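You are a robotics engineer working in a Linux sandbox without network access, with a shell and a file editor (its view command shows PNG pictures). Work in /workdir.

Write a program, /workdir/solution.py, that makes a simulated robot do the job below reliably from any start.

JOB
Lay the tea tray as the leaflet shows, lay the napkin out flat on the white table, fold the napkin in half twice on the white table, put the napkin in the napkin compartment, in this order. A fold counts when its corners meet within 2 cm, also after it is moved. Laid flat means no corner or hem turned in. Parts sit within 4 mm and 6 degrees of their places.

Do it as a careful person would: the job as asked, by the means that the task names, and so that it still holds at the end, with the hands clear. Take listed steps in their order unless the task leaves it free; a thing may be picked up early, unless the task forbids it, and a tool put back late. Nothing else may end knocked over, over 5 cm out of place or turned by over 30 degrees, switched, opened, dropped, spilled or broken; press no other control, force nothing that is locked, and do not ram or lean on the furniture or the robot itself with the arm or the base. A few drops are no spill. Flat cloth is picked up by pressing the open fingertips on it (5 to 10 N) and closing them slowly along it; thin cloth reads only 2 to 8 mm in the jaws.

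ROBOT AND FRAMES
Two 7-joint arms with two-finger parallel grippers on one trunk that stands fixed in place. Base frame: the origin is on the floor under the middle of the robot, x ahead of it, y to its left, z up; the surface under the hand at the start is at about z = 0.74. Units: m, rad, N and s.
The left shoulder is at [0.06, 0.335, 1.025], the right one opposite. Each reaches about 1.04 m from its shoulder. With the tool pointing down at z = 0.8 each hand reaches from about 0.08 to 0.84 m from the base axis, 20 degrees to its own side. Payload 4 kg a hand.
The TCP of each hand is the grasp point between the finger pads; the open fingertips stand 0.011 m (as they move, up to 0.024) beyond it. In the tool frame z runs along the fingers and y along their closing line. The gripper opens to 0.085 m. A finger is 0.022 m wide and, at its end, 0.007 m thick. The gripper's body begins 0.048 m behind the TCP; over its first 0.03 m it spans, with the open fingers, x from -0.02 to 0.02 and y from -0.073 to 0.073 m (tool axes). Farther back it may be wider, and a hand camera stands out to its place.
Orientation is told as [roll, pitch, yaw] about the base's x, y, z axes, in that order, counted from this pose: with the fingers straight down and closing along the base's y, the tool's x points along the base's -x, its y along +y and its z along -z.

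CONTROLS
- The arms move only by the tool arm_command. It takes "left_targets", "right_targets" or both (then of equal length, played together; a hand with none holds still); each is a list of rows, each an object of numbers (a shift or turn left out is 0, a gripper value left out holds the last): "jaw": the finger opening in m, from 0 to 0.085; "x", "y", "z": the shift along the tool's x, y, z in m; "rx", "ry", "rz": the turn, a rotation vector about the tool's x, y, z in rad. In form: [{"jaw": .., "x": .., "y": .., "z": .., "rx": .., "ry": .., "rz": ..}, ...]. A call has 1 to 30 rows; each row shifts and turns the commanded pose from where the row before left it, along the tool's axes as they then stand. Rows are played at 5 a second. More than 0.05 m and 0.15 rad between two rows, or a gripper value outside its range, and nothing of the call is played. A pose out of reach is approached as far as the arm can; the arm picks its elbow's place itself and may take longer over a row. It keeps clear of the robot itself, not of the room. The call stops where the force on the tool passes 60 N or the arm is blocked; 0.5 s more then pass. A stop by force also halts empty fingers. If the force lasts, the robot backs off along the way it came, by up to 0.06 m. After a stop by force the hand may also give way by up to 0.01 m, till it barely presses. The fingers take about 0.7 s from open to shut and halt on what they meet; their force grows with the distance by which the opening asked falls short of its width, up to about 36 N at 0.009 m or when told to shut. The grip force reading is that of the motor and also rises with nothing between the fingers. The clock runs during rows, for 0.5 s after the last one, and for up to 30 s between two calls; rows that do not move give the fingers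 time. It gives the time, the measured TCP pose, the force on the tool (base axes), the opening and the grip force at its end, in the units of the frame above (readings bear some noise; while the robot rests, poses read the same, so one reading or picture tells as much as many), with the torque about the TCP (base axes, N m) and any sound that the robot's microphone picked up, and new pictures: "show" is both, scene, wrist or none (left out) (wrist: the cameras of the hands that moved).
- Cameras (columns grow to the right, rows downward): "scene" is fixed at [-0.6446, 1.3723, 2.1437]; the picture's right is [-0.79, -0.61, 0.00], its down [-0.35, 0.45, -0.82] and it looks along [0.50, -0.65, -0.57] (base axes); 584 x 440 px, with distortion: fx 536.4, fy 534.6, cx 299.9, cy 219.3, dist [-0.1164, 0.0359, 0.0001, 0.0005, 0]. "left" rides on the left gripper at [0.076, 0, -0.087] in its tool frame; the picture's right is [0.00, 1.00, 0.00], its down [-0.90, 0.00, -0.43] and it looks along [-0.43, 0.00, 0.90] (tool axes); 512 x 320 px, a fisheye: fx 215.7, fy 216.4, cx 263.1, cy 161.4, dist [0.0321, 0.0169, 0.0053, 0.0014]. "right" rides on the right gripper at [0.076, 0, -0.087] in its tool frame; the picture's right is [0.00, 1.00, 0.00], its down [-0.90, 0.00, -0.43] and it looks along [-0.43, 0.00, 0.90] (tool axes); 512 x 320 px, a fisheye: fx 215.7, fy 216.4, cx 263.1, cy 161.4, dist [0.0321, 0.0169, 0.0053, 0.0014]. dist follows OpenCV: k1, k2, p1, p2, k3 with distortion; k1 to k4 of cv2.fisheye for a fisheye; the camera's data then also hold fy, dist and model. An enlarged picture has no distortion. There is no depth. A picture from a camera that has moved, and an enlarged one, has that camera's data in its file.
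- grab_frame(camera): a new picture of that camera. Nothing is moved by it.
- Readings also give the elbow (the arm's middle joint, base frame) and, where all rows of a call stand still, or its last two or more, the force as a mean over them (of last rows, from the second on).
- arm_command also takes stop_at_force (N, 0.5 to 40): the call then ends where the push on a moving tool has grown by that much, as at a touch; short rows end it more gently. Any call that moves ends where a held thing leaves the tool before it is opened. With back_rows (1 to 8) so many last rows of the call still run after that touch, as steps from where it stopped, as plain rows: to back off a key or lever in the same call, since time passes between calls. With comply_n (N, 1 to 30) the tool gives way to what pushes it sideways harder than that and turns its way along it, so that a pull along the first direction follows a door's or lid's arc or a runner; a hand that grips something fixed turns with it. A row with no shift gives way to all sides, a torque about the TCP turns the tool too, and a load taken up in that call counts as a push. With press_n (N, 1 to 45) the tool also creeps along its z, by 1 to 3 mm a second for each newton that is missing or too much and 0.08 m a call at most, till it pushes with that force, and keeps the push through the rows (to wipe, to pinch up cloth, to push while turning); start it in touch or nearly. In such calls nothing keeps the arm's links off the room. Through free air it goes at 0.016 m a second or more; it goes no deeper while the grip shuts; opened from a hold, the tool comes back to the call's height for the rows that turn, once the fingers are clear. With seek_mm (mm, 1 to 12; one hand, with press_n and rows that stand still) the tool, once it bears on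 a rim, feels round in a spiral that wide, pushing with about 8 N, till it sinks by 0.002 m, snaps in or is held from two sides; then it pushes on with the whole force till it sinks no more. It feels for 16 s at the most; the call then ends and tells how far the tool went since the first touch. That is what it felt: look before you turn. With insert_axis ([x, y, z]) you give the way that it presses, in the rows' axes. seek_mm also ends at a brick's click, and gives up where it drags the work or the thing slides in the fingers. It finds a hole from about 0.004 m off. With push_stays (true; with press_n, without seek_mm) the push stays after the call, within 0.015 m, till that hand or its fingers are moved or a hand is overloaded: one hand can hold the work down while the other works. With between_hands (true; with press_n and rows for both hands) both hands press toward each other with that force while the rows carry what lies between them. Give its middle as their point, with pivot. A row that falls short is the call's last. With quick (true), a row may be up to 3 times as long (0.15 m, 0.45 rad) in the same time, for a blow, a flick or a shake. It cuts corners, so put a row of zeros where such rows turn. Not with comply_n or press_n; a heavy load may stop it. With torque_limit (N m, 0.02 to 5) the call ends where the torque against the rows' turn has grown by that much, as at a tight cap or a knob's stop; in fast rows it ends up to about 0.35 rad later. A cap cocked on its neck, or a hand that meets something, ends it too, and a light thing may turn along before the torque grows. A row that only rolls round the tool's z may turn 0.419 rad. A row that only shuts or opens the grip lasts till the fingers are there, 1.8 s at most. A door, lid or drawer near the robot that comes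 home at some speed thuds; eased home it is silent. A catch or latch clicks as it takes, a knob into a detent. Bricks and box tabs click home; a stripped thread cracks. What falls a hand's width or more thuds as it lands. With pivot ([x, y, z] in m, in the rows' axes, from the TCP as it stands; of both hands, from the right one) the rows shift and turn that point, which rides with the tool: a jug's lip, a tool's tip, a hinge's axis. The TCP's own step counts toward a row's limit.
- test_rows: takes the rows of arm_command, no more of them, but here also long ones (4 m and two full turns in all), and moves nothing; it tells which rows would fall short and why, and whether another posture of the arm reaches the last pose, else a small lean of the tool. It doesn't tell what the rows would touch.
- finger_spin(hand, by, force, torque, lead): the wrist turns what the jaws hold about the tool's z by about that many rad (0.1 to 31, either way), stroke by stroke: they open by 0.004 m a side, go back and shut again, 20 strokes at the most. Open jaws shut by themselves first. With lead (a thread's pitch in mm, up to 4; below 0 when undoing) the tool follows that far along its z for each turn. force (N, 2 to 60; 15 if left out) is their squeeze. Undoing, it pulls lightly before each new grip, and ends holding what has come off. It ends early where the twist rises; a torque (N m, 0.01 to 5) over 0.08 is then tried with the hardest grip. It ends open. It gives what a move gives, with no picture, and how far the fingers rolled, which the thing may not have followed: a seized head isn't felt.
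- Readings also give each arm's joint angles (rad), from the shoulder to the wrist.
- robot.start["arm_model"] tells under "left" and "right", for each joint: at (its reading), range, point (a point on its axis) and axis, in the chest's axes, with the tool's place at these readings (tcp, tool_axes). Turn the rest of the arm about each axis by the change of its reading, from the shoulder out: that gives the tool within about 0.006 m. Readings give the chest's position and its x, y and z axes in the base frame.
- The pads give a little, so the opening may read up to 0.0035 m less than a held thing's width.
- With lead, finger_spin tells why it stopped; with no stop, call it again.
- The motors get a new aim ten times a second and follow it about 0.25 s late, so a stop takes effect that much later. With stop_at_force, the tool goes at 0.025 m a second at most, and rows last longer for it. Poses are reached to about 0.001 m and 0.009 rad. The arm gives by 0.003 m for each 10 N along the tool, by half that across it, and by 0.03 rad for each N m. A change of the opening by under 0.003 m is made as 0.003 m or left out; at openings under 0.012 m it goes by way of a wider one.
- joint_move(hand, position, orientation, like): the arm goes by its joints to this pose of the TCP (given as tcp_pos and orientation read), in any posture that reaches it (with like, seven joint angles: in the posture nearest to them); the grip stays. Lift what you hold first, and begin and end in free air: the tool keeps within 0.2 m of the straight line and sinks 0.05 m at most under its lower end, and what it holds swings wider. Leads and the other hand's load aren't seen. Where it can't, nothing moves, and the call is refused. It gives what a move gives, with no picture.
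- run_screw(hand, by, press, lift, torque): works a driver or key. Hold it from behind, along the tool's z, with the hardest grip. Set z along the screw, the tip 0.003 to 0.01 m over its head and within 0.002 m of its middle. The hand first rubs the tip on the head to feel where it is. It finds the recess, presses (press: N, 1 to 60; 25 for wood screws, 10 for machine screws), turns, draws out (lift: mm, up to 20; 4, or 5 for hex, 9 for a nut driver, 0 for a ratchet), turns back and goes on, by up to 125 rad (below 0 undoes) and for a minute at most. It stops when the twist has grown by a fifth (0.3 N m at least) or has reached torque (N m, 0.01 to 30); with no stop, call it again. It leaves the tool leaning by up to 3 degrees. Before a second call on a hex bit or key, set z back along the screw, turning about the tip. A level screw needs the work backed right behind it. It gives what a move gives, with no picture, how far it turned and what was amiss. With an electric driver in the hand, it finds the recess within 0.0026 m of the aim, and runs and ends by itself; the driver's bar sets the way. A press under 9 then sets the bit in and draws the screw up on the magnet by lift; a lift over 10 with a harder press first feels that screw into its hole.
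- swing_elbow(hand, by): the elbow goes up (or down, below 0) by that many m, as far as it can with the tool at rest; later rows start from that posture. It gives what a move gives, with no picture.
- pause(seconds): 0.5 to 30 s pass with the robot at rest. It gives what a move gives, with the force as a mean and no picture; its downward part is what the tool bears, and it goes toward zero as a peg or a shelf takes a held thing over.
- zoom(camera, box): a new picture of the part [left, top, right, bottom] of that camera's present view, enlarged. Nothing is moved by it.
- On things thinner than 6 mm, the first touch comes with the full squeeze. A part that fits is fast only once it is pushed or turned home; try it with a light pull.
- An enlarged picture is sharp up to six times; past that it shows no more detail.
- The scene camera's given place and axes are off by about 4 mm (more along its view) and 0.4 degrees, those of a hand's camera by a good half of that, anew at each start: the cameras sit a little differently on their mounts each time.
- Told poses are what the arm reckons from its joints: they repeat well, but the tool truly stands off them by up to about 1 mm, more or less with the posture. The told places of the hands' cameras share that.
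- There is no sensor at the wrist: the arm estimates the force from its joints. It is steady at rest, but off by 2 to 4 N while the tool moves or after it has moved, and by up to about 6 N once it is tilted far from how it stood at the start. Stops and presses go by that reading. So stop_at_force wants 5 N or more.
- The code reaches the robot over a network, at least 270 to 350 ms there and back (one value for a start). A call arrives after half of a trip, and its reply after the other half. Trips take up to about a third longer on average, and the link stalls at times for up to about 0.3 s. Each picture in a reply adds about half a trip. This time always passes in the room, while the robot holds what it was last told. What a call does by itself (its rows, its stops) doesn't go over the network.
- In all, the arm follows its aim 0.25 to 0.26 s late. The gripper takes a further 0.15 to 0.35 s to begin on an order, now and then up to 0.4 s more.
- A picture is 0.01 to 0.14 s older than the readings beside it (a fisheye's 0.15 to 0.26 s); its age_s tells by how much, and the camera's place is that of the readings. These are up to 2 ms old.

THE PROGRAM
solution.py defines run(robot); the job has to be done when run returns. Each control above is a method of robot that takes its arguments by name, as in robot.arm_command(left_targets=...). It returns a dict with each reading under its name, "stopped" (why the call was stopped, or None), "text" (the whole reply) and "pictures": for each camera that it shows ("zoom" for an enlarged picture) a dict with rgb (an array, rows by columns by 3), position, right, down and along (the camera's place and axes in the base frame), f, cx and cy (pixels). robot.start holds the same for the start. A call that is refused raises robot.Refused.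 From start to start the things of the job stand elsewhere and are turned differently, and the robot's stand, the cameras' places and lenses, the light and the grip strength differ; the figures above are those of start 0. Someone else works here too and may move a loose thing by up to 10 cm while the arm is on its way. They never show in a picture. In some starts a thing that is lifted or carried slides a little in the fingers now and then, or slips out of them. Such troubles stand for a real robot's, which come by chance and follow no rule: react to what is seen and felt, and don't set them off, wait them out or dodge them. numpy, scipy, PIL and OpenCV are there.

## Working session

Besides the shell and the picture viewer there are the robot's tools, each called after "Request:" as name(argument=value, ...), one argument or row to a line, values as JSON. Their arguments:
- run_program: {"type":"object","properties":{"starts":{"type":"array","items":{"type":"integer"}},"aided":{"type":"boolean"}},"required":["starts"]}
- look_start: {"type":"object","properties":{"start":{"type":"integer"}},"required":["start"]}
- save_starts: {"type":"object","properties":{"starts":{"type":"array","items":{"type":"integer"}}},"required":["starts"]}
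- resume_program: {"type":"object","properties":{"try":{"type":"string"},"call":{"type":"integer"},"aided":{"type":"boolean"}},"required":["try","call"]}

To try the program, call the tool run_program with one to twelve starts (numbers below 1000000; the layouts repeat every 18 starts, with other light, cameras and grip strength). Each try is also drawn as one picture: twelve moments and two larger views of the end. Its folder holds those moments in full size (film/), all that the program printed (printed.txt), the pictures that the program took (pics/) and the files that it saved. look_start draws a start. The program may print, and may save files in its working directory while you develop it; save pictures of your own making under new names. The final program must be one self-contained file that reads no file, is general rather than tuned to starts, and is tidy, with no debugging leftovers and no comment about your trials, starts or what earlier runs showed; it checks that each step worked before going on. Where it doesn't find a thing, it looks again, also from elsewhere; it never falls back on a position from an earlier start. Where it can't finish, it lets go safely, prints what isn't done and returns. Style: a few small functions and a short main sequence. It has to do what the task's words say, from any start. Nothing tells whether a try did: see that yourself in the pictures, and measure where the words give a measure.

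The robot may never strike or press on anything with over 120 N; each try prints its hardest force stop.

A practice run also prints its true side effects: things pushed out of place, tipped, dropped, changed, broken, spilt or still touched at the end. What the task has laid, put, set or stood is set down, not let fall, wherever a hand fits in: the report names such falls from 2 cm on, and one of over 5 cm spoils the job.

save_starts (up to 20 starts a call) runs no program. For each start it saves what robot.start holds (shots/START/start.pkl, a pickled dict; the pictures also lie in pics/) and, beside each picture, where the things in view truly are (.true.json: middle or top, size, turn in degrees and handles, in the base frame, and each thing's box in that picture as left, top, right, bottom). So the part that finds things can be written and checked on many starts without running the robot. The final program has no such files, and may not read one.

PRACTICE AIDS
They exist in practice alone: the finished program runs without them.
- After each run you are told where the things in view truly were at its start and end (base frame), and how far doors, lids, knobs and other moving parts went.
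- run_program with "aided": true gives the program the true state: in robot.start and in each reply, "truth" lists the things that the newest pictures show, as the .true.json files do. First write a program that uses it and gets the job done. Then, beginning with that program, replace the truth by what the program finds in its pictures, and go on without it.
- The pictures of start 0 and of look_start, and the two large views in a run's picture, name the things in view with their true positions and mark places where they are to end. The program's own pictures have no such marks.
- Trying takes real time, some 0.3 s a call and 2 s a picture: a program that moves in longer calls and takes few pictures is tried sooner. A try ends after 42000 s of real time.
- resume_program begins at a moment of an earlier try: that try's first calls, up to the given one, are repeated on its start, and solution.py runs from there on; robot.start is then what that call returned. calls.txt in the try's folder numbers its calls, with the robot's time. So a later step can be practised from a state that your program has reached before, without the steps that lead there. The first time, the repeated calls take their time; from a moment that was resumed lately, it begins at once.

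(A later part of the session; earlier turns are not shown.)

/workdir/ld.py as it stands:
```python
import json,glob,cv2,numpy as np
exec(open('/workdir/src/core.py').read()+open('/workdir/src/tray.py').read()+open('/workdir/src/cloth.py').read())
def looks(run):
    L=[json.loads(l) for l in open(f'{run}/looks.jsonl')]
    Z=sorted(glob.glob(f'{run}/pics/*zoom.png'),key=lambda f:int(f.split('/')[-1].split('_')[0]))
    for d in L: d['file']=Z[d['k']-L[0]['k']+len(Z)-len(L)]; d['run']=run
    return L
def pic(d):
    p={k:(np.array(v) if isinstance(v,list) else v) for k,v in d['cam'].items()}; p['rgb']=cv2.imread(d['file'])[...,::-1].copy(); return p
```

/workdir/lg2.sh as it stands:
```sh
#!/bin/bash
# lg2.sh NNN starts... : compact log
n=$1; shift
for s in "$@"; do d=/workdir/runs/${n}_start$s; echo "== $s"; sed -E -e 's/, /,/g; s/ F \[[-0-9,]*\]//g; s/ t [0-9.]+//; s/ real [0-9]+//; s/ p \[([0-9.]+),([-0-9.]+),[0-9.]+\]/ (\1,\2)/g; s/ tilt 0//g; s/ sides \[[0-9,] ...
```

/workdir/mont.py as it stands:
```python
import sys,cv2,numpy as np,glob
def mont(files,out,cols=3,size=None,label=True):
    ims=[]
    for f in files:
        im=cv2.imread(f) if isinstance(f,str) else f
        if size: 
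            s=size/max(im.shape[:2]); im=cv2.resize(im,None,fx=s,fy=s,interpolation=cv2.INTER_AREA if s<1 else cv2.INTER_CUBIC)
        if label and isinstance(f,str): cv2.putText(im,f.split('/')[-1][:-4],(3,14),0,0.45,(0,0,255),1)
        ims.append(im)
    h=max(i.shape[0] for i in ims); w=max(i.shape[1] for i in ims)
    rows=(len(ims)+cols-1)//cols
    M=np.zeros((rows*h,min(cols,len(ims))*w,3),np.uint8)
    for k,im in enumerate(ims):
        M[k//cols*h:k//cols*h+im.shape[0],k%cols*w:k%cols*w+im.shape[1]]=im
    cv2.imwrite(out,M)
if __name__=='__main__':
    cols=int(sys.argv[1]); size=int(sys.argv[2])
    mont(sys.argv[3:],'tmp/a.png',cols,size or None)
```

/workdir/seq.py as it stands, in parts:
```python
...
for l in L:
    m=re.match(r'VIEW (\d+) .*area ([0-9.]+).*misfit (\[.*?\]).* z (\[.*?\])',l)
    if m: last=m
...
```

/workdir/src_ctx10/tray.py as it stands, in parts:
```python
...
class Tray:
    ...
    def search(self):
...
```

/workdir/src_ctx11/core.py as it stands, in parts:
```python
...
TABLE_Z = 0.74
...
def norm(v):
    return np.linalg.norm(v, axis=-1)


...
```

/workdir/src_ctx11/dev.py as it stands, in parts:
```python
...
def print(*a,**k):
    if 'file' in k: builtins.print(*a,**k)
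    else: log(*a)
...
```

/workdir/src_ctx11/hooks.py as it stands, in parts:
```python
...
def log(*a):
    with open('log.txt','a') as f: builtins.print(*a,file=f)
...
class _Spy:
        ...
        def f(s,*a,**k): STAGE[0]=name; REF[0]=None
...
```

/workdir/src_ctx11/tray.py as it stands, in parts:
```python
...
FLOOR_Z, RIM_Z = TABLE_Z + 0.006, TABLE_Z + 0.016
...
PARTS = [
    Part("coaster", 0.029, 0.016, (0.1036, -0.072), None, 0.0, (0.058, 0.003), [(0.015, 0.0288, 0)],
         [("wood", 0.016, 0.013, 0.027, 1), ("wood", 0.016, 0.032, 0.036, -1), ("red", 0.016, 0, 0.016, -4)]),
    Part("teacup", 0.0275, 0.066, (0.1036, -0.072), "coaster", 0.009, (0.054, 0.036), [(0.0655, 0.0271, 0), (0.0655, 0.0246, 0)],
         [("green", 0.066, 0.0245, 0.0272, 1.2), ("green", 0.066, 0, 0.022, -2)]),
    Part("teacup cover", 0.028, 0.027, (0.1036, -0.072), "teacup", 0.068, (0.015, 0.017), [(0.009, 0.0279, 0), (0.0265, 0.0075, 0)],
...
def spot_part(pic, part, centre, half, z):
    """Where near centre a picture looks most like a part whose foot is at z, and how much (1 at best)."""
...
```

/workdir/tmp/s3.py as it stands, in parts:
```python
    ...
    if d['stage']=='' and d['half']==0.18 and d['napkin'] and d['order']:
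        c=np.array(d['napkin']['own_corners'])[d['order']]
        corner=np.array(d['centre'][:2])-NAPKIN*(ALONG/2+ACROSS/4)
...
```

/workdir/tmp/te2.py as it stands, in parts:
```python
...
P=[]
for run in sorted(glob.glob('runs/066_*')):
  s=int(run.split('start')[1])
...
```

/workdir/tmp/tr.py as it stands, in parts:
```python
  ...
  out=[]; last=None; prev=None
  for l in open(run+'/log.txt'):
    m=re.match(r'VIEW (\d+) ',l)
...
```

View /workdir/tmp/a.png

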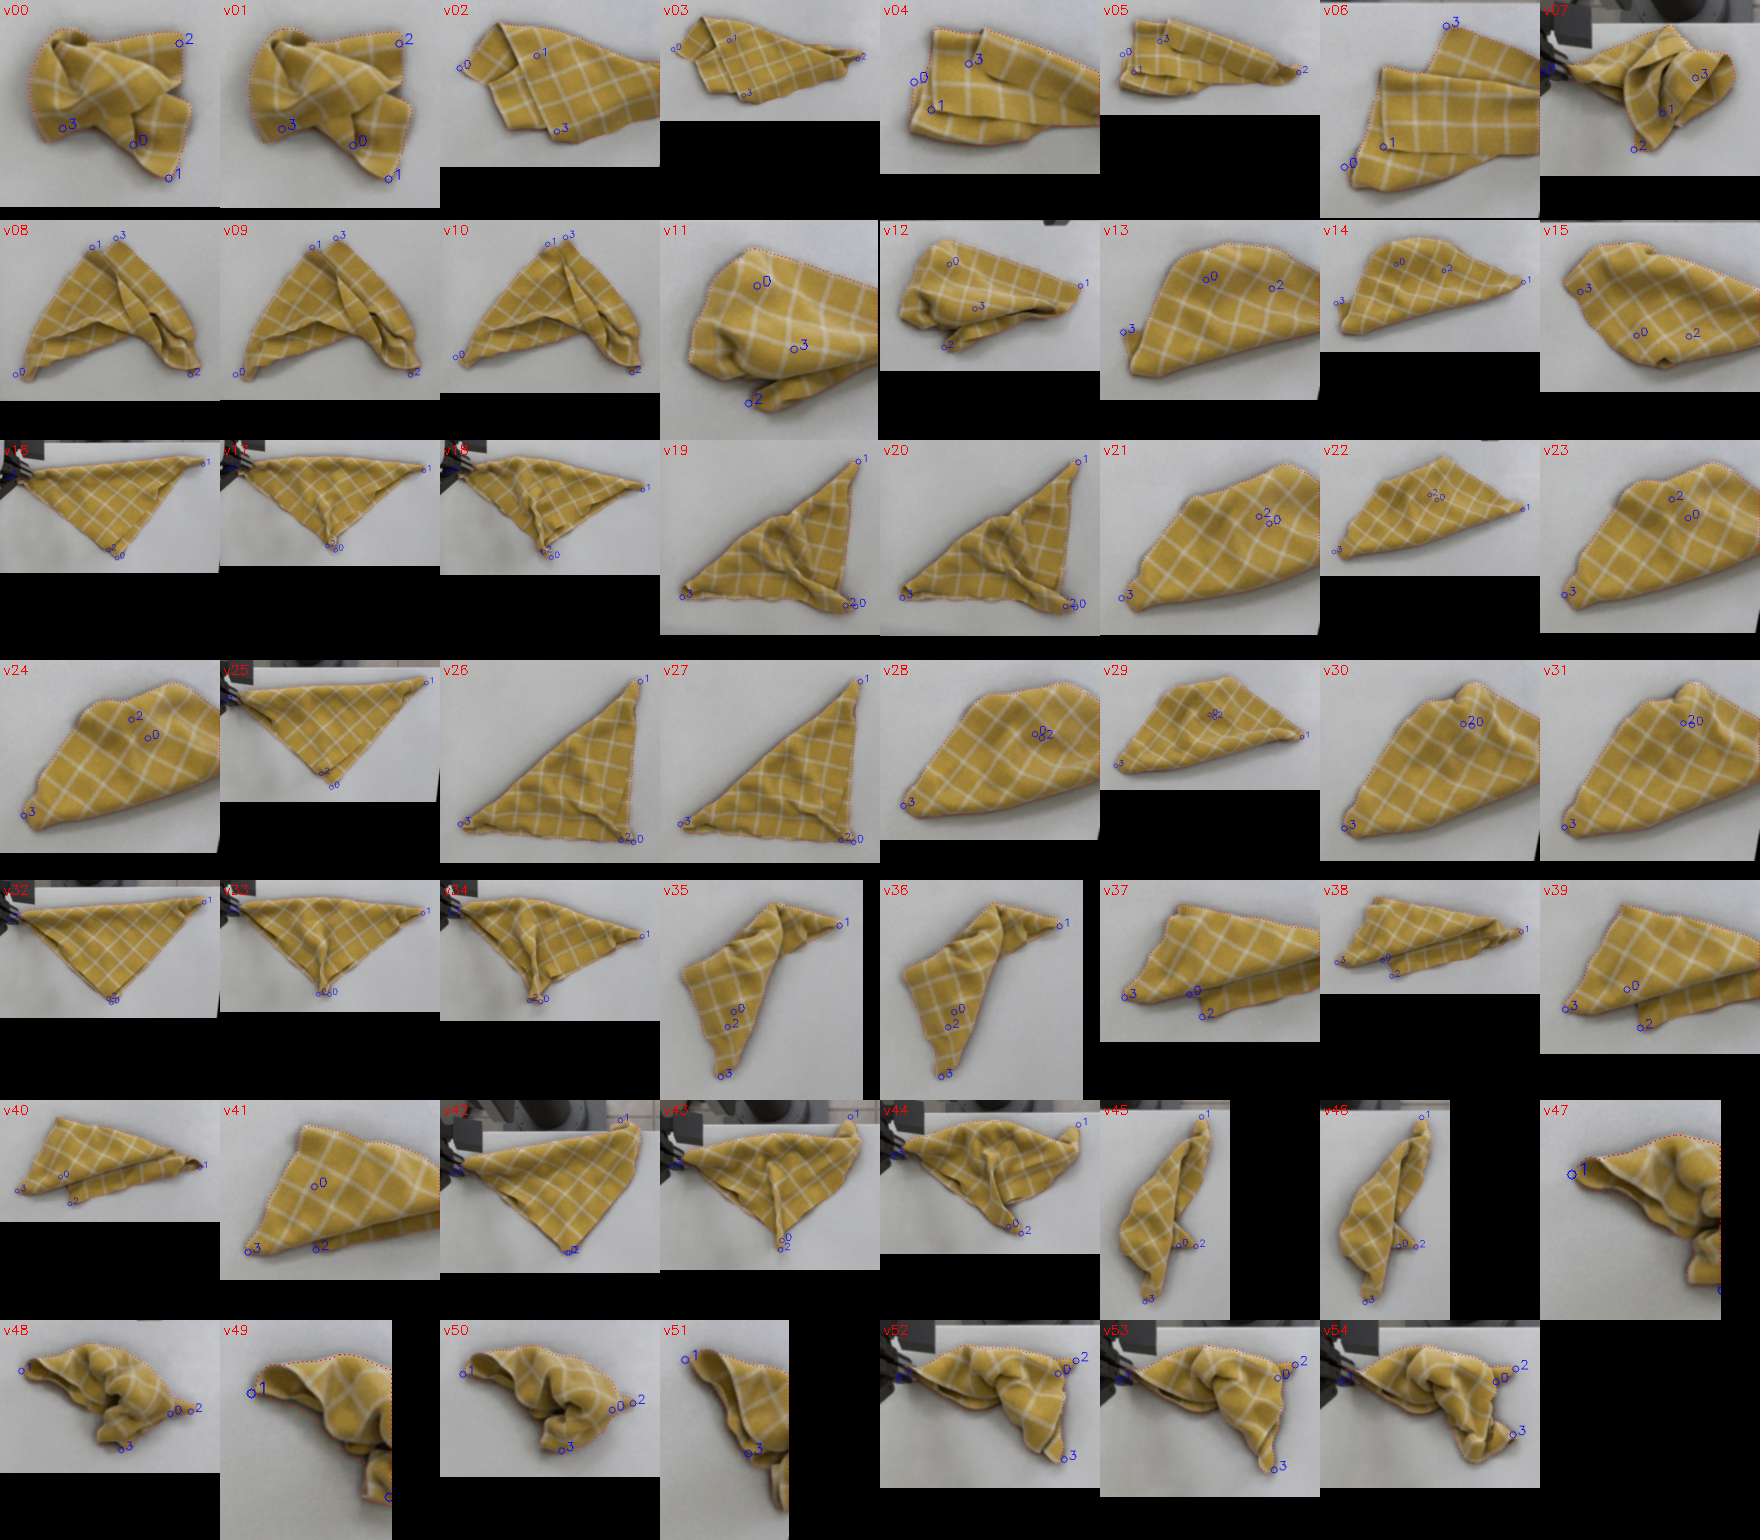

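```bash
cd /workdir && cat > tmp/ap.py <<'EOF'
from ld import *
import mont,sys,re
ims=[]
for run in sorted(glob.glob('runs/066_*')+glob.glob('runs/069_*'),key=lambda r:(r[5:8],int(r.split('start')[1]))):
  L=looks(run); T=open(run+'/log.txt').read().split('\n')
  for i,d in enumerate(L):
    if d['hand']=='left' and d['half']==0.2 and d['napkin'] and L[i-1]['hand']=='right' and L[i-1]['half']==0.19:
        c=np.array(d['napkin']['own_corners']); k=np.argsort(-c[:,0])[:2]; v=d['view']
        j=[n for n,l in enumerate(T) if l.startswith('VIEW %d '%v)]
        if not j: continue
        seq=[]
        for l in T[j[0]+1:]:
            m=re.search(r'l jaw ([0-9.]+)',l)
            if 'pinched' in l and m: seq.append(m.group(1))
            if l.startswith('VIEW'): a=re.search(r'area ([0-9.]+)',l)
            if 'PRINT' in l: seq.append('X')
            if l.startswith('DO') or l.startswith('FLAT'): break
        t='%s off %s jaws %s area %s'%(run[5:8]+run[14:].rjust(4),np.round(1000*(c[k[0]]-c[k[1]])).astype(int).tolist(),','.join(seq),a.group(1))
        print(t, 'corners',k.tolist())
        im=cv2.imread(run+'/v%02d.png'%v); s=230/max(im.shape[:2]); im=cv2.resize(im,None,fx=s,fy=s,interpolation=cv2.INTER_AREA); im=cv2.copyMakeBorder(im,14,0,0,0,0)[:170]
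        cv2.putText(im,'%s %s %s'%(run[14:],','.join(seq),a.group(1)),(2,11),0,0.42,(255,255,255),1); ims.append(im)
mont.mont(ims,'tmp/a.png',8)
EOF
PYTHONPATH=.:$PYTHONPATH python3 tmp/ap.py | sed 's/, /,/g'
```

```text
066   0 off [21,-4,-2] jaws 0.4,1.6 area 0.63 corners [3,1]
066   0 off [2,3,0] jaws 3.6,2.3 area 0.39 corners [0,2]
066   0 off [19,-10,-3] jaws 2.9,2.9,3.2,X area 0.37 corners [0,2]
066   0 off [2,1,1] jaws 1.6 area 0.82 corners [1,3]
066   2 off [27,99,-9] jaws 2.0 area 0.75 corners [2,0]
066   2 off [28,31,7] jaws 1.5 area 0.86 corners [3,1]
066   3 off [87,48,2] jaws 2.0 area 0.87 corners [1,3]
066   3 off [37,24,2] jaws 2.3 area 0.43 corners [2,0]
066   3 off [24,0,-9] jaws 0.0,1.6 area 0.67 corners [3,1]
066   5 off [18,2,2] jaws 2.9,2.3,X area 0.19 corners [0,2]
066   5 off [161,193,-6] jaws 1.6 area 0.55 corners [1,3]
066   5 off [28,28,2] jaws 0.7,0.0,1.6 area 0.68 corners [3,1]
066   5 off [6,-1,-5] jaws 2.3 area 0.68 corners [2,0]
066   7 off [2,-5,1] jaws 0.9,1.2 area 0.79 corners [1,3]
066   7 off [19,-27,-2] jaws 1.7,X area 0.19 corners [0,1]
066   7 off [7,-284,14] jaws 3.5,2.0 area 0.43 corners [2,0]
066   7 off [85,-50,8] jaws 1.7 area 0.75 corners [3,1]
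066   8 off [29,8,3] jaws 1.5 area 0.74 corners [1,3]
066   8 off [4,-3,-1] jaws 2.0 area 0.44 corners [0,2]
066   8 off [33,40,-3] jaws 2.4 area 0.52 corners [2,0]
066  10 off [20,19,0] jaws 2.9,3.5,2.9,X area 0.42 corners [0,2]
066  10 off [9,-199,0] jaws 8.3,X area 0.27 corners [3,2]
066  10 off [4,-34,10] jaws 1.6 area 0.60 corners [3,1]
066  10 off [40,-12,9] jaws 1.9 area 0.76 corners [1,3]
066  11 off [21,-7,-1] jaws 0.0,2.4 area 0.42 corners [1,3]
066  11 off [28,6,-12] jaws 1.5 area 0.74 corners [1,3]
066  11 off [18,20,-10] jaws 1.5 area 0.81 corners [3,1]
066  13 off [32,-248,4] jaws 2.0 area 0.69 corners [0,3]
066  13 off [25,-15,-2] jaws 1.6 area 0.80 corners [3,1]
066  13 off [34,30,2] jaws 2.0 area 0.83 corners [1,3]
066  14 off [42,58,2] jaws 17.6,10.9,2.4 area 0.67 corners [0,2]
066  14 off [37,-22,-5] jaws 1.9 area 0.34 corners [2,1]
066  14 off [34,3,-29] jaws 3.2,2.9,3.2,X area 0.15 corners [0,1]
066  16 off [63,118,8] jaws 2.0 area 0.63 corners [1,3]
066  17 off [32,-8,9] jaws 3.3,3.3,2.2 area 0.75 corners [2,0]
066  17 off [118,88,-3] jaws 1.1 area 0.93 corners [3,1]
069 108 off [121,58,-11] jaws 1.2,X area 0.30 corners [3,1]
069 108 off [8,-23,8] jaws 0.9,1.7 area 0.60 corners [1,3]
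069 108 off [6,4,1] jaws 2.0 area 0.82 corners [1,3]
069 109 off [96,34,13] jaws 1.7 area 0.60 corners [1,3]
069 109 off [13,4,-5] jaws 2.9,3.1,4.1,X area 0.24 corners [2,0]
069 109 off [17,12,7] jaws 3.1,2.4 area 0.38 corners [0,2]
069 109 off [29,-29,1] jaws 2.9,2.4 area 0.34 corners [0,2]
069 112 off [43,-34,1] jaws 2.1 area 0.41 corners [2,1]
069 112 off [15,16,2] jaws 2.9,2.9,2.3 area 0.35 corners [0,2]
069 112 off [25,18,-1] jaws 2.3 area 0.43 corners [0,2]
069 112 off [8,5,-3] jaws 2.9,2.9,3.1,X area 0.25 corners [0,2]
069 112 off [0,-3,-17] jaws 3.6,3.1,2.9,X area 0.25 corners [0,2]
069 112 off [97,196,-11] jaws 3.9,6.5,2.3 area 0.18 corners [3,1]
069 113 off [44,-39,-8] jaws 2.4 area 0.70 corners [2,0]
069 113 off [9,-14,13] jaws 0.0,1.2,X area 0.21 corners [3,1]
069 113 off [17,-35,10] jaws 0.3,2.1 area 0.77 corners [3,1]
069 114 off [132,57,-1] jaws 2.5 area 0.80 corners [0,2]
069 114 off [38,23,3] jaws 1.5 area 0.73 corners [1,3]
069 114 off [17,-28,6] jaws 0.0,1.5 area 0.83 corners [3,1]
069 117 off [15,-13,-10] jaws 0.0,1.4 area 0.67 corners [3,1]
069 117 off [20,-4,-13] jaws 2.2 area 0.87 corners [3,1]
069 117 off [11,11,0] jaws 3.2,2.9,3.2,X area 0.30 corners [2,0]
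069 117 off [27,7,0] jaws 2.9,2.9,2.9,X area 0.22 corners [2,0]
069 118 off [48,31,13] jaws 2.1 area 0.86 corners [0,2]
069 119 off [14,30,0] jaws 1.7 area 0.68 corners [1,3]
069 119 off [10,-18,-2] jaws 1.7,X area 0.68 corners [2,0]
069 120 off [69,31,1] jaws 1.1,X area 0.20 corners [1,3]
069 120 off [85,-1,0] jaws 0.4,0.0,1.5 area 0.57 corners [3,1]
069 120 off [48,54,-11] jaws 1.9 area 0.84 corners [3,1]
069 122 off [4,-5,-1] jaws 0.4,2.0 area 0.43 corners [3,1]
069 122 off [5,13,6] jaws 0.0,1.6 area 0.76 corners [1,3]
069 122 off [23,12,13] jaws 2.0,X area 0.25 corners [3,1]
069 122 off [44,-17,0] jaws 2.0 area 0.44 corners [3,1]
069 122 off [35,-7,-13] jaws 1.2 area 0.87 corners [3,1]
069 123 off [65,14,8] jaws 0.0,1.1,X area 0.21 corners [1,3]
069 123 off [109,-61,-27] jaws 0.4,1.5 area 0.69 corners [3,1]
069 123 off [23,23,1] jaws 2.0 area 0.79 corners [1,3]
069 124 off [151,200,-29] jaws 1.5 area 0.82 corners [3,0]
069 124 off [2,6,-6] jaws 3.2,2.7,3.6,X area 0.29 corners [0,2]
069 124 off [0,30,3] jaws 2.0 area 0.76 corners [0,2]
```

View /workdir/tmp/a.png

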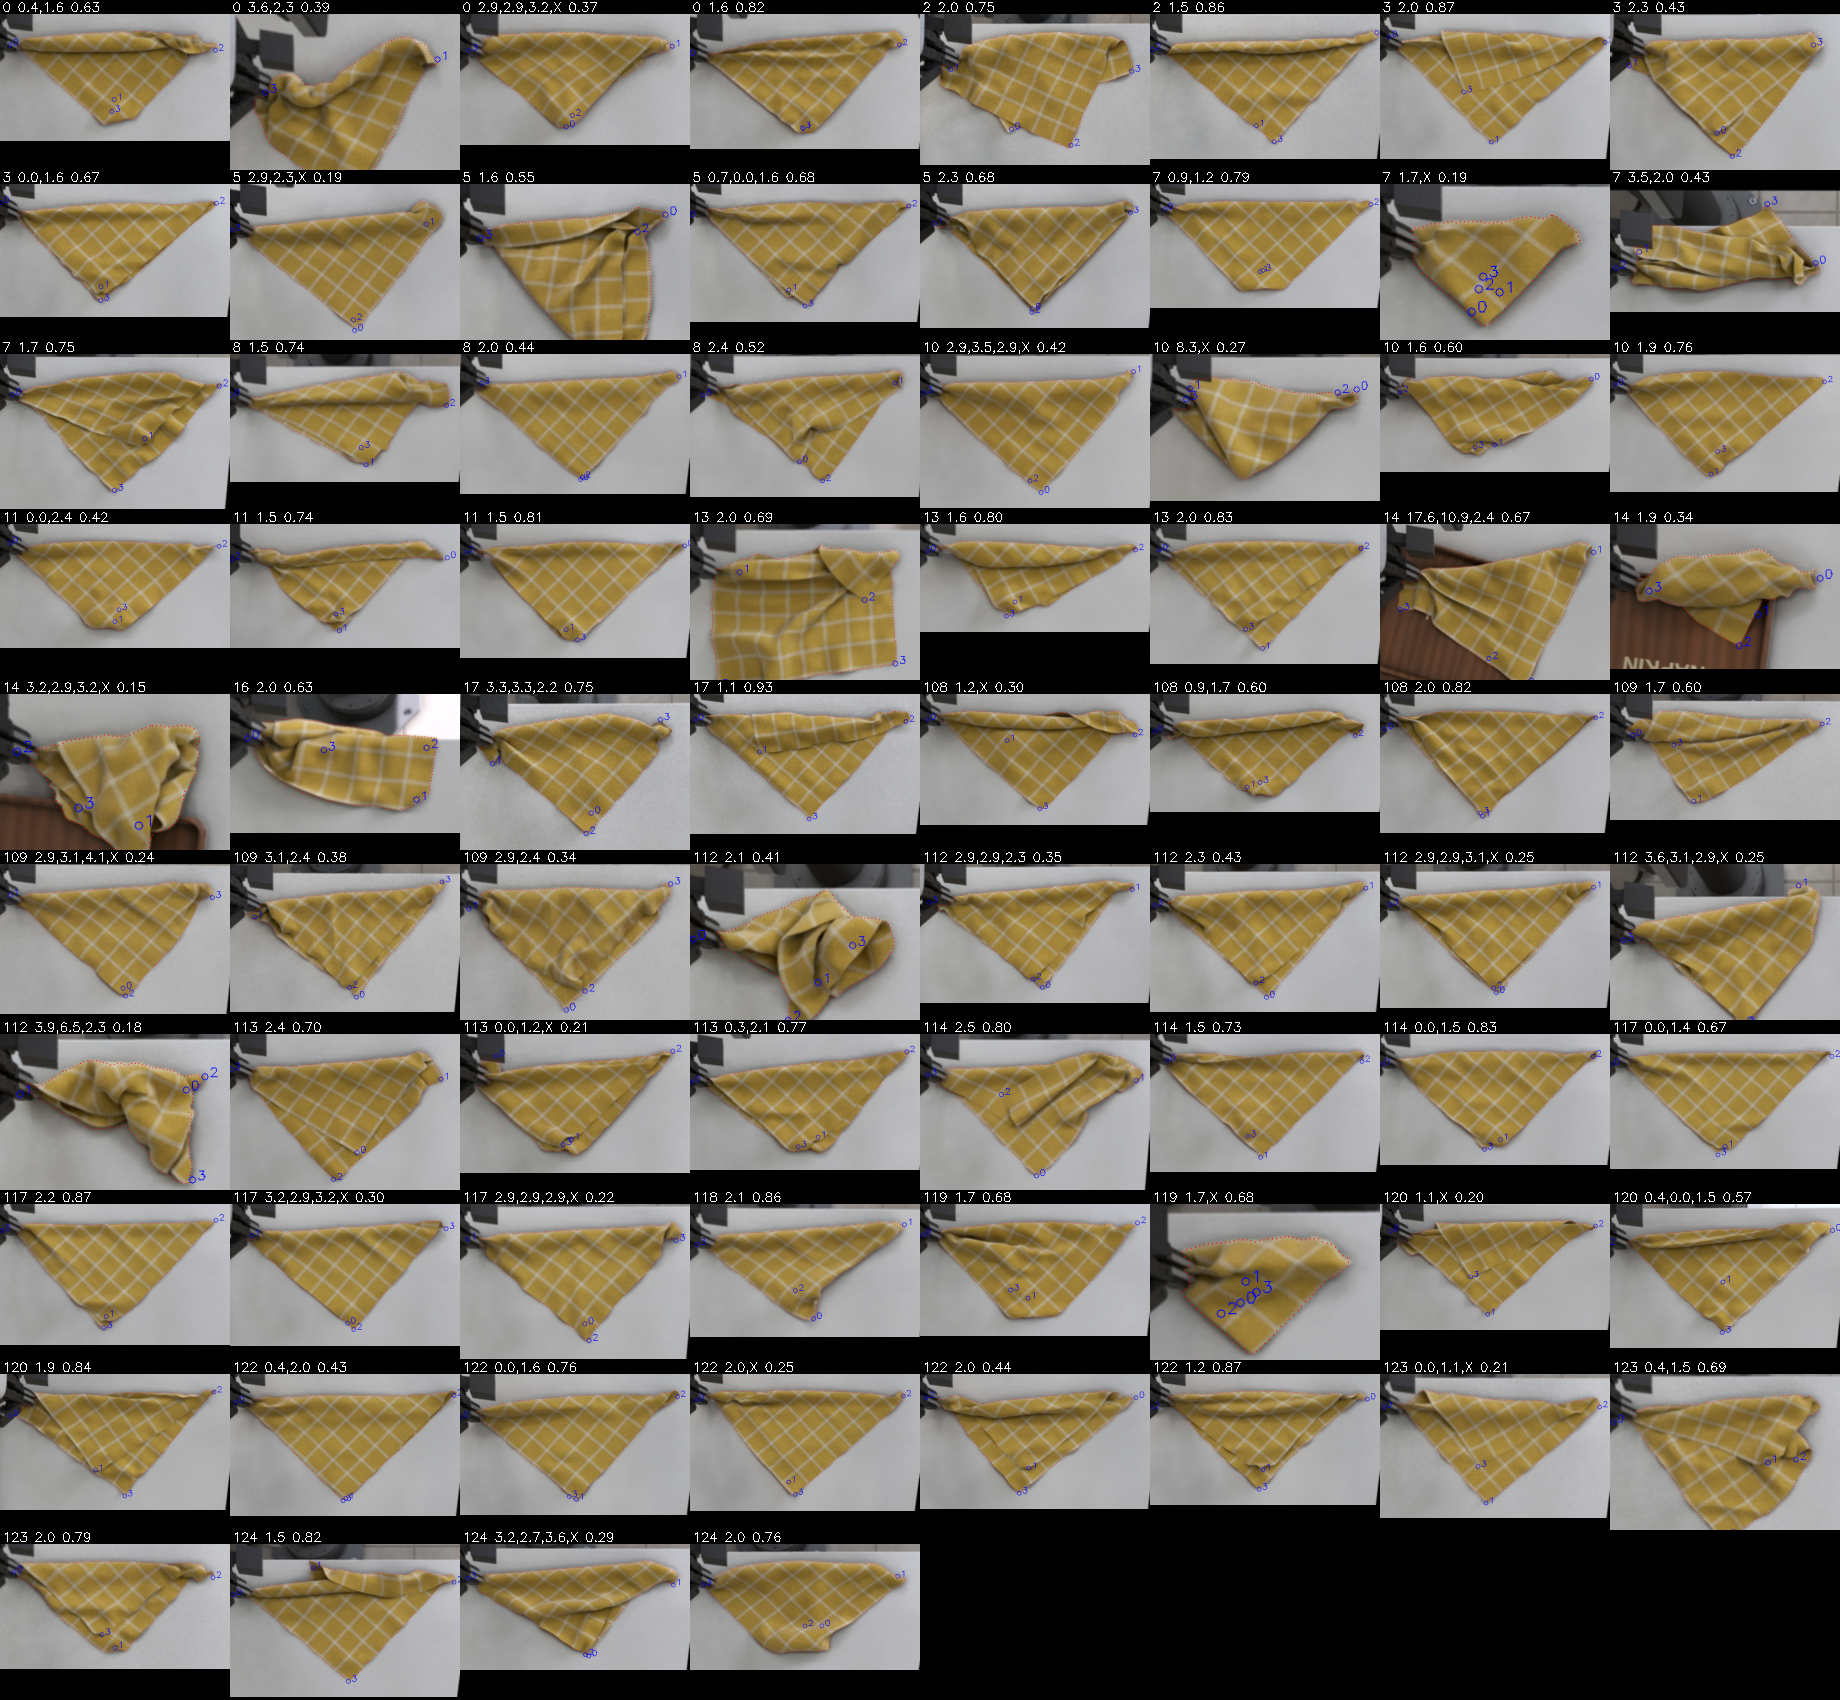

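```bash
cd /workdir && cat > tmp/t113.py <<'EOF'
from ld import *
import mont
L=looks('runs/069_start113'); ims=[]
part=PARTS[4]
for d in L[:40]:
    if d['half']==0.08 and norm(np.array(d['centre'][:2])-[0.559,-0.126])<0.03 or d['half']==0.26:
        p=pic(d); out=[]
        for z in (TABLE_Z,FLOOR_Z,FLOOR_Z+0.035):
            s,xy=spot_part(p,part,np.array([0.559,-0.126]),0.03,z); out.append('%.2f %s'%(s,np.round(xy,3)))
        print(d['k'],d['half'],np.round(d['centre'],3),out)
        if d['half']==0.08 or len(ims)<1: ims.append(cv2.resize(cv2.imread(d['file']),None,fx=0.7,fy=0.7))
mont.mont(ims[:8],'tmp/a.png',4)
EOF
PYTHONPATH=.:$PYTHONPATH python3 tmp/t113.py; W=170 ./lg2.sh 069 118 | awk '/do not meet/{p=1} p' | head -14;  grep -c . runs/069_start118/log.txt; W=170 ./lg2.sh 069 119 | awk '/do not meet/{p=1} p' | head -40
```

```text
4 0.26 [ 0.455 -0.13   0.756] ['0.00 [ 0.529 -0.156]', '0.00 [ 0.529 -0.156]', '0.00 [ 0.529 -0.156]']
8 0.26 [ 0.455 -0.13   0.756] ['0.00 [ 0.529 -0.156]', '0.00 [ 0.529 -0.156]', '0.00 [ 0.529 -0.156]']
10 0.26 [ 0.455 -0.13   0.756] ['0.00 [ 0.529 -0.156]', '0.00 [ 0.529 -0.156]', '0.00 [ 0.529 -0.156]']
14 0.26 [ 0.455 -0.13   0.756] ['0.00 [ 0.529 -0.156]', '0.00 [ 0.529 -0.156]', '0.00 [ 0.529 -0.156]']
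16 0.26 [ 0.455 -0.13   0.756] ['0.00 [ 0.529 -0.156]', '0.00 [ 0.529 -0.156]', '0.00 [ 0.529 -0.156]']
20 0.26 [ 0.455 -0.13   0.756] ['0.00 [ 0.529 -0.156]', '0.00 [ 0.529 -0.156]', '0.00 [ 0.529 -0.156]']
22 0.26 [ 0.455 -0.13   0.756] ['0.00 [ 0.529 -0.156]', '0.00 [ 0.529 -0.156]', '0.00 [ 0.529 -0.156]']
26 0.26 [ 0.455 -0.13   0.756] ['0.03 [ 0.552 -0.132]', '0.05 [ 0.55  -0.133]', '0.14 [ 0.555 -0.128]']
27 0.08 [ 0.558 -0.126  0.756] ['0.05 [ 0.571 -0.117]', '0.05 [ 0.57  -0.116]', '0.12 [ 0.56  -0.128]']
28 0.26 [ 0.455 -0.13   0.756] ['0.04 [ 0.546 -0.132]', '0.05 [ 0.545 -0.133]', '0.13 [ 0.555 -0.123]']
32 0.26 [ 0.455 -0.13   0.756] ['0.01 [ 0.536 -0.122]', '0.01 [ 0.535 -0.118]', '0.18 [ 0.542 -0.128]']
33 0.08 [ 0.558 -0.126  0.756] ['0.09 [ 0.539 -0.13 ]', '0.10 [ 0.539 -0.129]', '0.10 [ 0.54  -0.128]']
34 0.26 [ 0.455 -0.13   0.756] ['0.00 [ 0.535 -0.124]', '0.01 [ 0.535 -0.118]', '0.66 [ 0.556 -0.124]']
36 0.08 [ 0.563 -0.123  0.756] ['0.10 [ 0.54  -0.132]', '0.09 [ 0.54  -0.132]', '0.10 [ 0.541 -0.132]']
37 0.26 [ 0.455 -0.13   0.756] ['0.03 [ 0.537 -0.125]', '0.04 [ 0.542 -0.113]', '0.40 [ 0.545 -0.118]']
39 0.08 [ 0.563 -0.124  0.756] ['0.11 [ 0.54 -0.13]', '0.10 [ 0.54  -0.132]', '0.10 [ 0.542 -0.123]']
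PRINT Folding and stowing the napkin: the corners of the folded napkin do not meet
TRAY off 1.4 2.4 2.6 0.4 1.4 1.1
edge err 1.8
V18 area 0.05 misfit [10,13] over -5 -111 SPREAD 26 x [3,-1,-2,-2] y [5,-19,6,6] z [16,15,13,10] top 38
V19 area 0.24 misfit [10,7] over -4 4 SPREAD 26 x [3,-1,-2,-2] y [5,-19,6,6] z [16,15,13,10] top 38
DO untangle
V20 area 0.05 misfit [11,13] over -5 -109 SPREAD 26 x [3,-1,-2,-2] y [5,-19,6,6] z [16,15,13,10] top 38
V21 area 0.24 misfit [10,7] over -5 4 SPREAD 26 x [3,-1,-2,-2] y [5,-19,6,6] z [16,15,13,10] top 38
  STOPPED stopped in row 10 (right hand): the force on the tool passed its limit at 67 N (the readings are from after th
V22 area 0.05 misfit [11,13] over -5 -107 SPREAD 26 x [3,-1,-2,-2] y [5,-19,6,6] z [16,15,13,10] top 38
V23 area 0.24 misfit [10,7] over -5 4 SPREAD 26 x [3,-1,-2,-2] y [5,-19,6,6] z [16,15,13,10] top 38
DO untangle
V24 area 0.05 misfit [9,14] over -5 -112 SPREAD 26 x [3,-1,-2,-2] y [5,-19,6,6] z [16,15,13,10] top 38
V25 area 0.24 misfit [10,8] over -5 4 SPREAD 26 x [3,-1,-2,-2] y [5,-19,6,6] z [16,15,13,10] top 38
606
PRINT Folding and stowing the napkin: the corners of the folded napkin do not meet
TRAY off 1.1 1.4 1.4 0.4 0.4 0.4
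edge err 2.0
V22 area 0.27 misfit [10,11] over 12 4 SPREAD 29 x [-7,-2,4,6] y [-6,-4,13,-3] z [20,12,1,1] top 20
DO untangle
V23 area 0.27 misfit [9,11] over 13 4 SPREAD 29 x [-7,-2,4,6] y [-6,-4,13,-3] z [20,12,1,1] top 20
  pinched | l jaw 2.7 (0.43,0.301) yaw 225
V24 area 0.18 misfit [12,9] over 8 8 SPREAD 32 x [8,1,6,-17] y [1,-6,13,-9] z [3,2,2,1] top 25
V25 area 0.25 misfit [9,8] over 10 5 SPREAD 32 x [7,2,7,-16] y [1,-6,13,-9] z [3,2,2,1] top 25
  pinched | l jaw 2.4 (0.463,0.343) yaw 100
V26 area 0.13 misfit [10,13] over -4 -50 SPREAD 48 x [28,2,-18,-11] y [-5,-1,-14,21] z [9,1,1,1] top 36
V27 area 0.24 misfit [17,12] over 3 1 SPREAD 49 x [27,-20,1,-9] y [-6,-18,-1,24] z [9,2,1,1] top 35
  pinched | l jaw 3.1 (0.472,0.356) yaw 104
V28 area 0.12 misfit [12,13] over 4 -49 SPREAD 57 x [25,-24,-16,16] y [-14,-1,-17,31] z [2,1,1,1] top 46
  pinched | r jaw 2.7 (0.473,0.219) yaw -262 tilt 32
  REACH left  row 5 (row 5: the arm would meet the other arm; short by 0.011 m and 0.0 rad) [0.009,0.691,-1.009,2.009,0.761,0.892,0.136]
  REACH left  row 1 (row 1: the arm would meet the other arm; short by 0.012 m and 0.087 rad) [0.007,0.663,-1.004,2.011,0.744,0.892,0.101]
PRINT Spreading the napkin: the left hand did not get to its place
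  REACH left  row 1 (row 1: the arm would meet the other arm; short by 0.028 m and 0.0 rad) [0.005,0.663,-1.004,2.012,0.744,0.888,0.101]
  REACH right row 2 (row 2: the arm would meet the other arm; short by 0.032 m and 0.0 rad) [0.557,0.62,-0.316,1.906,0.295,0.654,-2.621]
  STOPPED stopped in row 4 (right hand): the arm was blocked (hand on the other arm)
V29 area 0.18 misfit [17,9] over -3 -8 SPREAD 37 x [5,15,-5,-15] y [3,1,16,-20] z [10,4,3,0] top 32
DO untangle
V30 area 0.18 misfit [15,8] over -2 -7 SPREAD 37 x [5,15,-5,-15] y [3,1,16,-20] z [10,4,3,0] top 32
  pinched | l jaw 4.1 (0.371,0.086) yaw 58
V31 area 0.12 misfit [9,13] over -4 -49 SPREAD 27 x [-8,-6,11,3] y [-11,-4,2,14] z [3,1,1,1] top 29
V32 area 0.21 misfit [13,21] over -4 0 SPREAD 28 x [-8,13,2,-5] y [-12,3,14,-3] z [2,1,1,0] top 28
  pinched | l jaw 4.8 (0.468,0.349) yaw 117
V33 area 0.11 misfit [8,15] over -8 -54 SPREAD 42 x [24,-8,-17,0] y [-7,-2,-6,14] z [12,1,1,1] top 37
V34 area 0.22 misfit [14,9] over 1 -1 SPREAD 46 x [27,-17,-3,-7] y [-4,-10,14,-1] z [12,1,1,0] top 32
  pinched | l jaw 4.1 (0.456,0.36) yaw 107
V35 area 0.12 misfit [6,13] over -9 -43 SPREAD 51 x [4,26,-10,-22] y [7,10,-10,-7] z [8,8,2,1] top 37
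  pinched | r jaw 2.4 (0.467,0.216) yaw -258 tilt 29
  REACH left  row 4 (row 4: the arm would meet the other arm; short by 0.024 m and 0.0 rad) [0.03,0.757,-0.949,2.07,0.894,0.782,0.028]
PRINT Spreading the napkin: the left hand did not get to its place
  REACH left  row 1 (row 1: the arm would meet the other arm; short by 0.033 m and 0.0 rad) [0.028,0.759,-0.955,2.063,0.885,0.794,0.038]
  REACH right row 2 (row 2: the arm would meet the other arm; short by 0.01 m and 0.0 rad) [0.639,0.628,-0.176,1.916,0.173,0.602,-2.471]
  STOPPED stopped in row 4 (left hand): the force on the tool passed its limit at 63 N (the readings are from after the 
V36 area 0.15 misfit [10,12] over 5 -22 SPREAD 40 x [22,-14,-13,5] y [-5,12,-10,4] z [4,3,1,0] top 35
DO untangle
```

View /workdir/tmp/a.png

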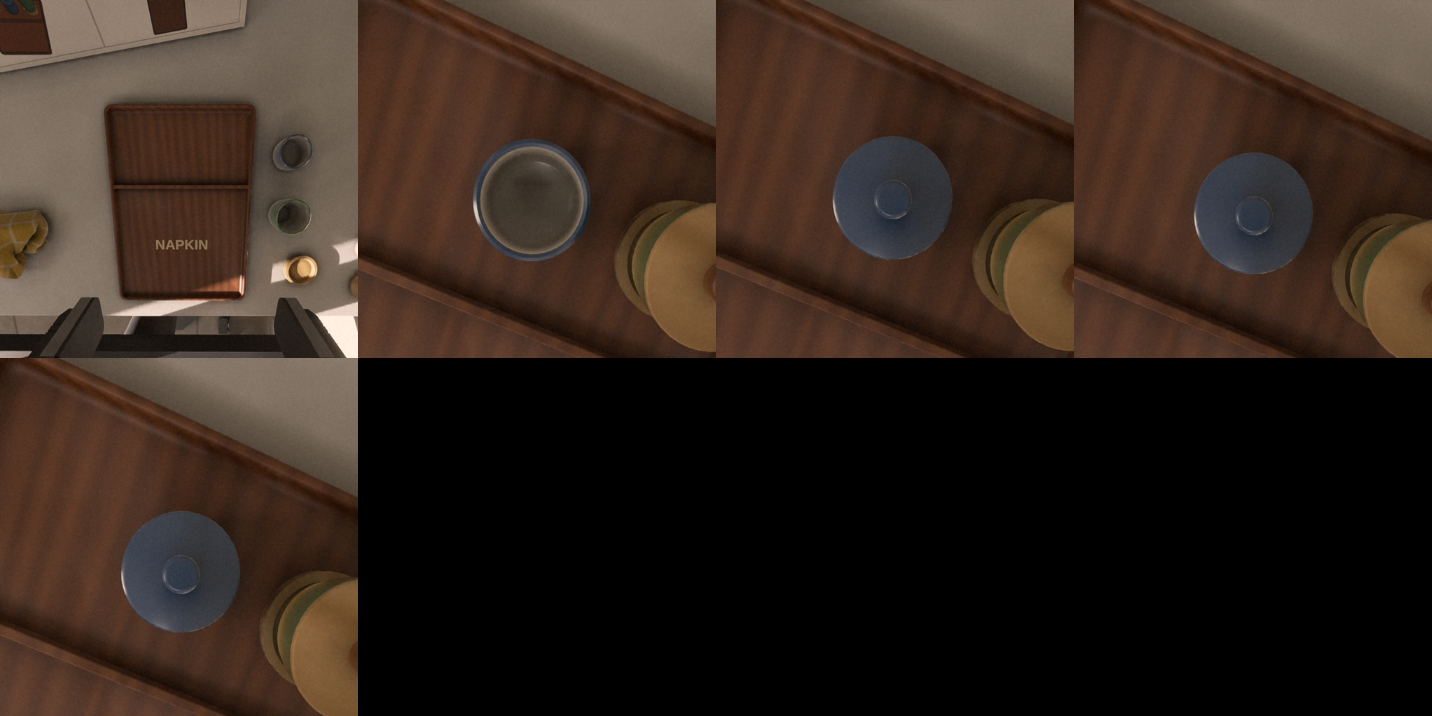

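```bash
cd /workdir && ls runs/069_start114/pics/*left.png | sed 's/.*\///' | tr '\n' ' '; python3 - <<'EOF'
import glob,cv2,mont
fs=sorted(glob.glob('runs/069_start114/pics/*left.png'),key=lambda f:int(f.split('/')[-1].split('_')[0]))
mont.mont(fs[8:17],'tmp/a.png',3,560)
EOF
```

```text
000_left.png 319_left.png 321_left.png 324_left.png 327_left.png 329_left.png 331_left.png 333_left.png 353_left.png 358_left.png 361_left.png 363_left.png 366_left.png 369_left.png 373_left.png 495_left.png 497_left.png 500_left.png 503_left.png 505_left.png 507_left.png 509_left.png 529_left.png 534_left.png 536_left.png 538_left.png 541_left.png 544_left.png 548_left.png 665_left.png 667_left.png 671_left.png 674_left.png 676_left.png 678_left.png 680_left.png 699_left.png 704_left.png 706_left.png 708_left.png 711_left.png 715_left.png 719_left.png 
```

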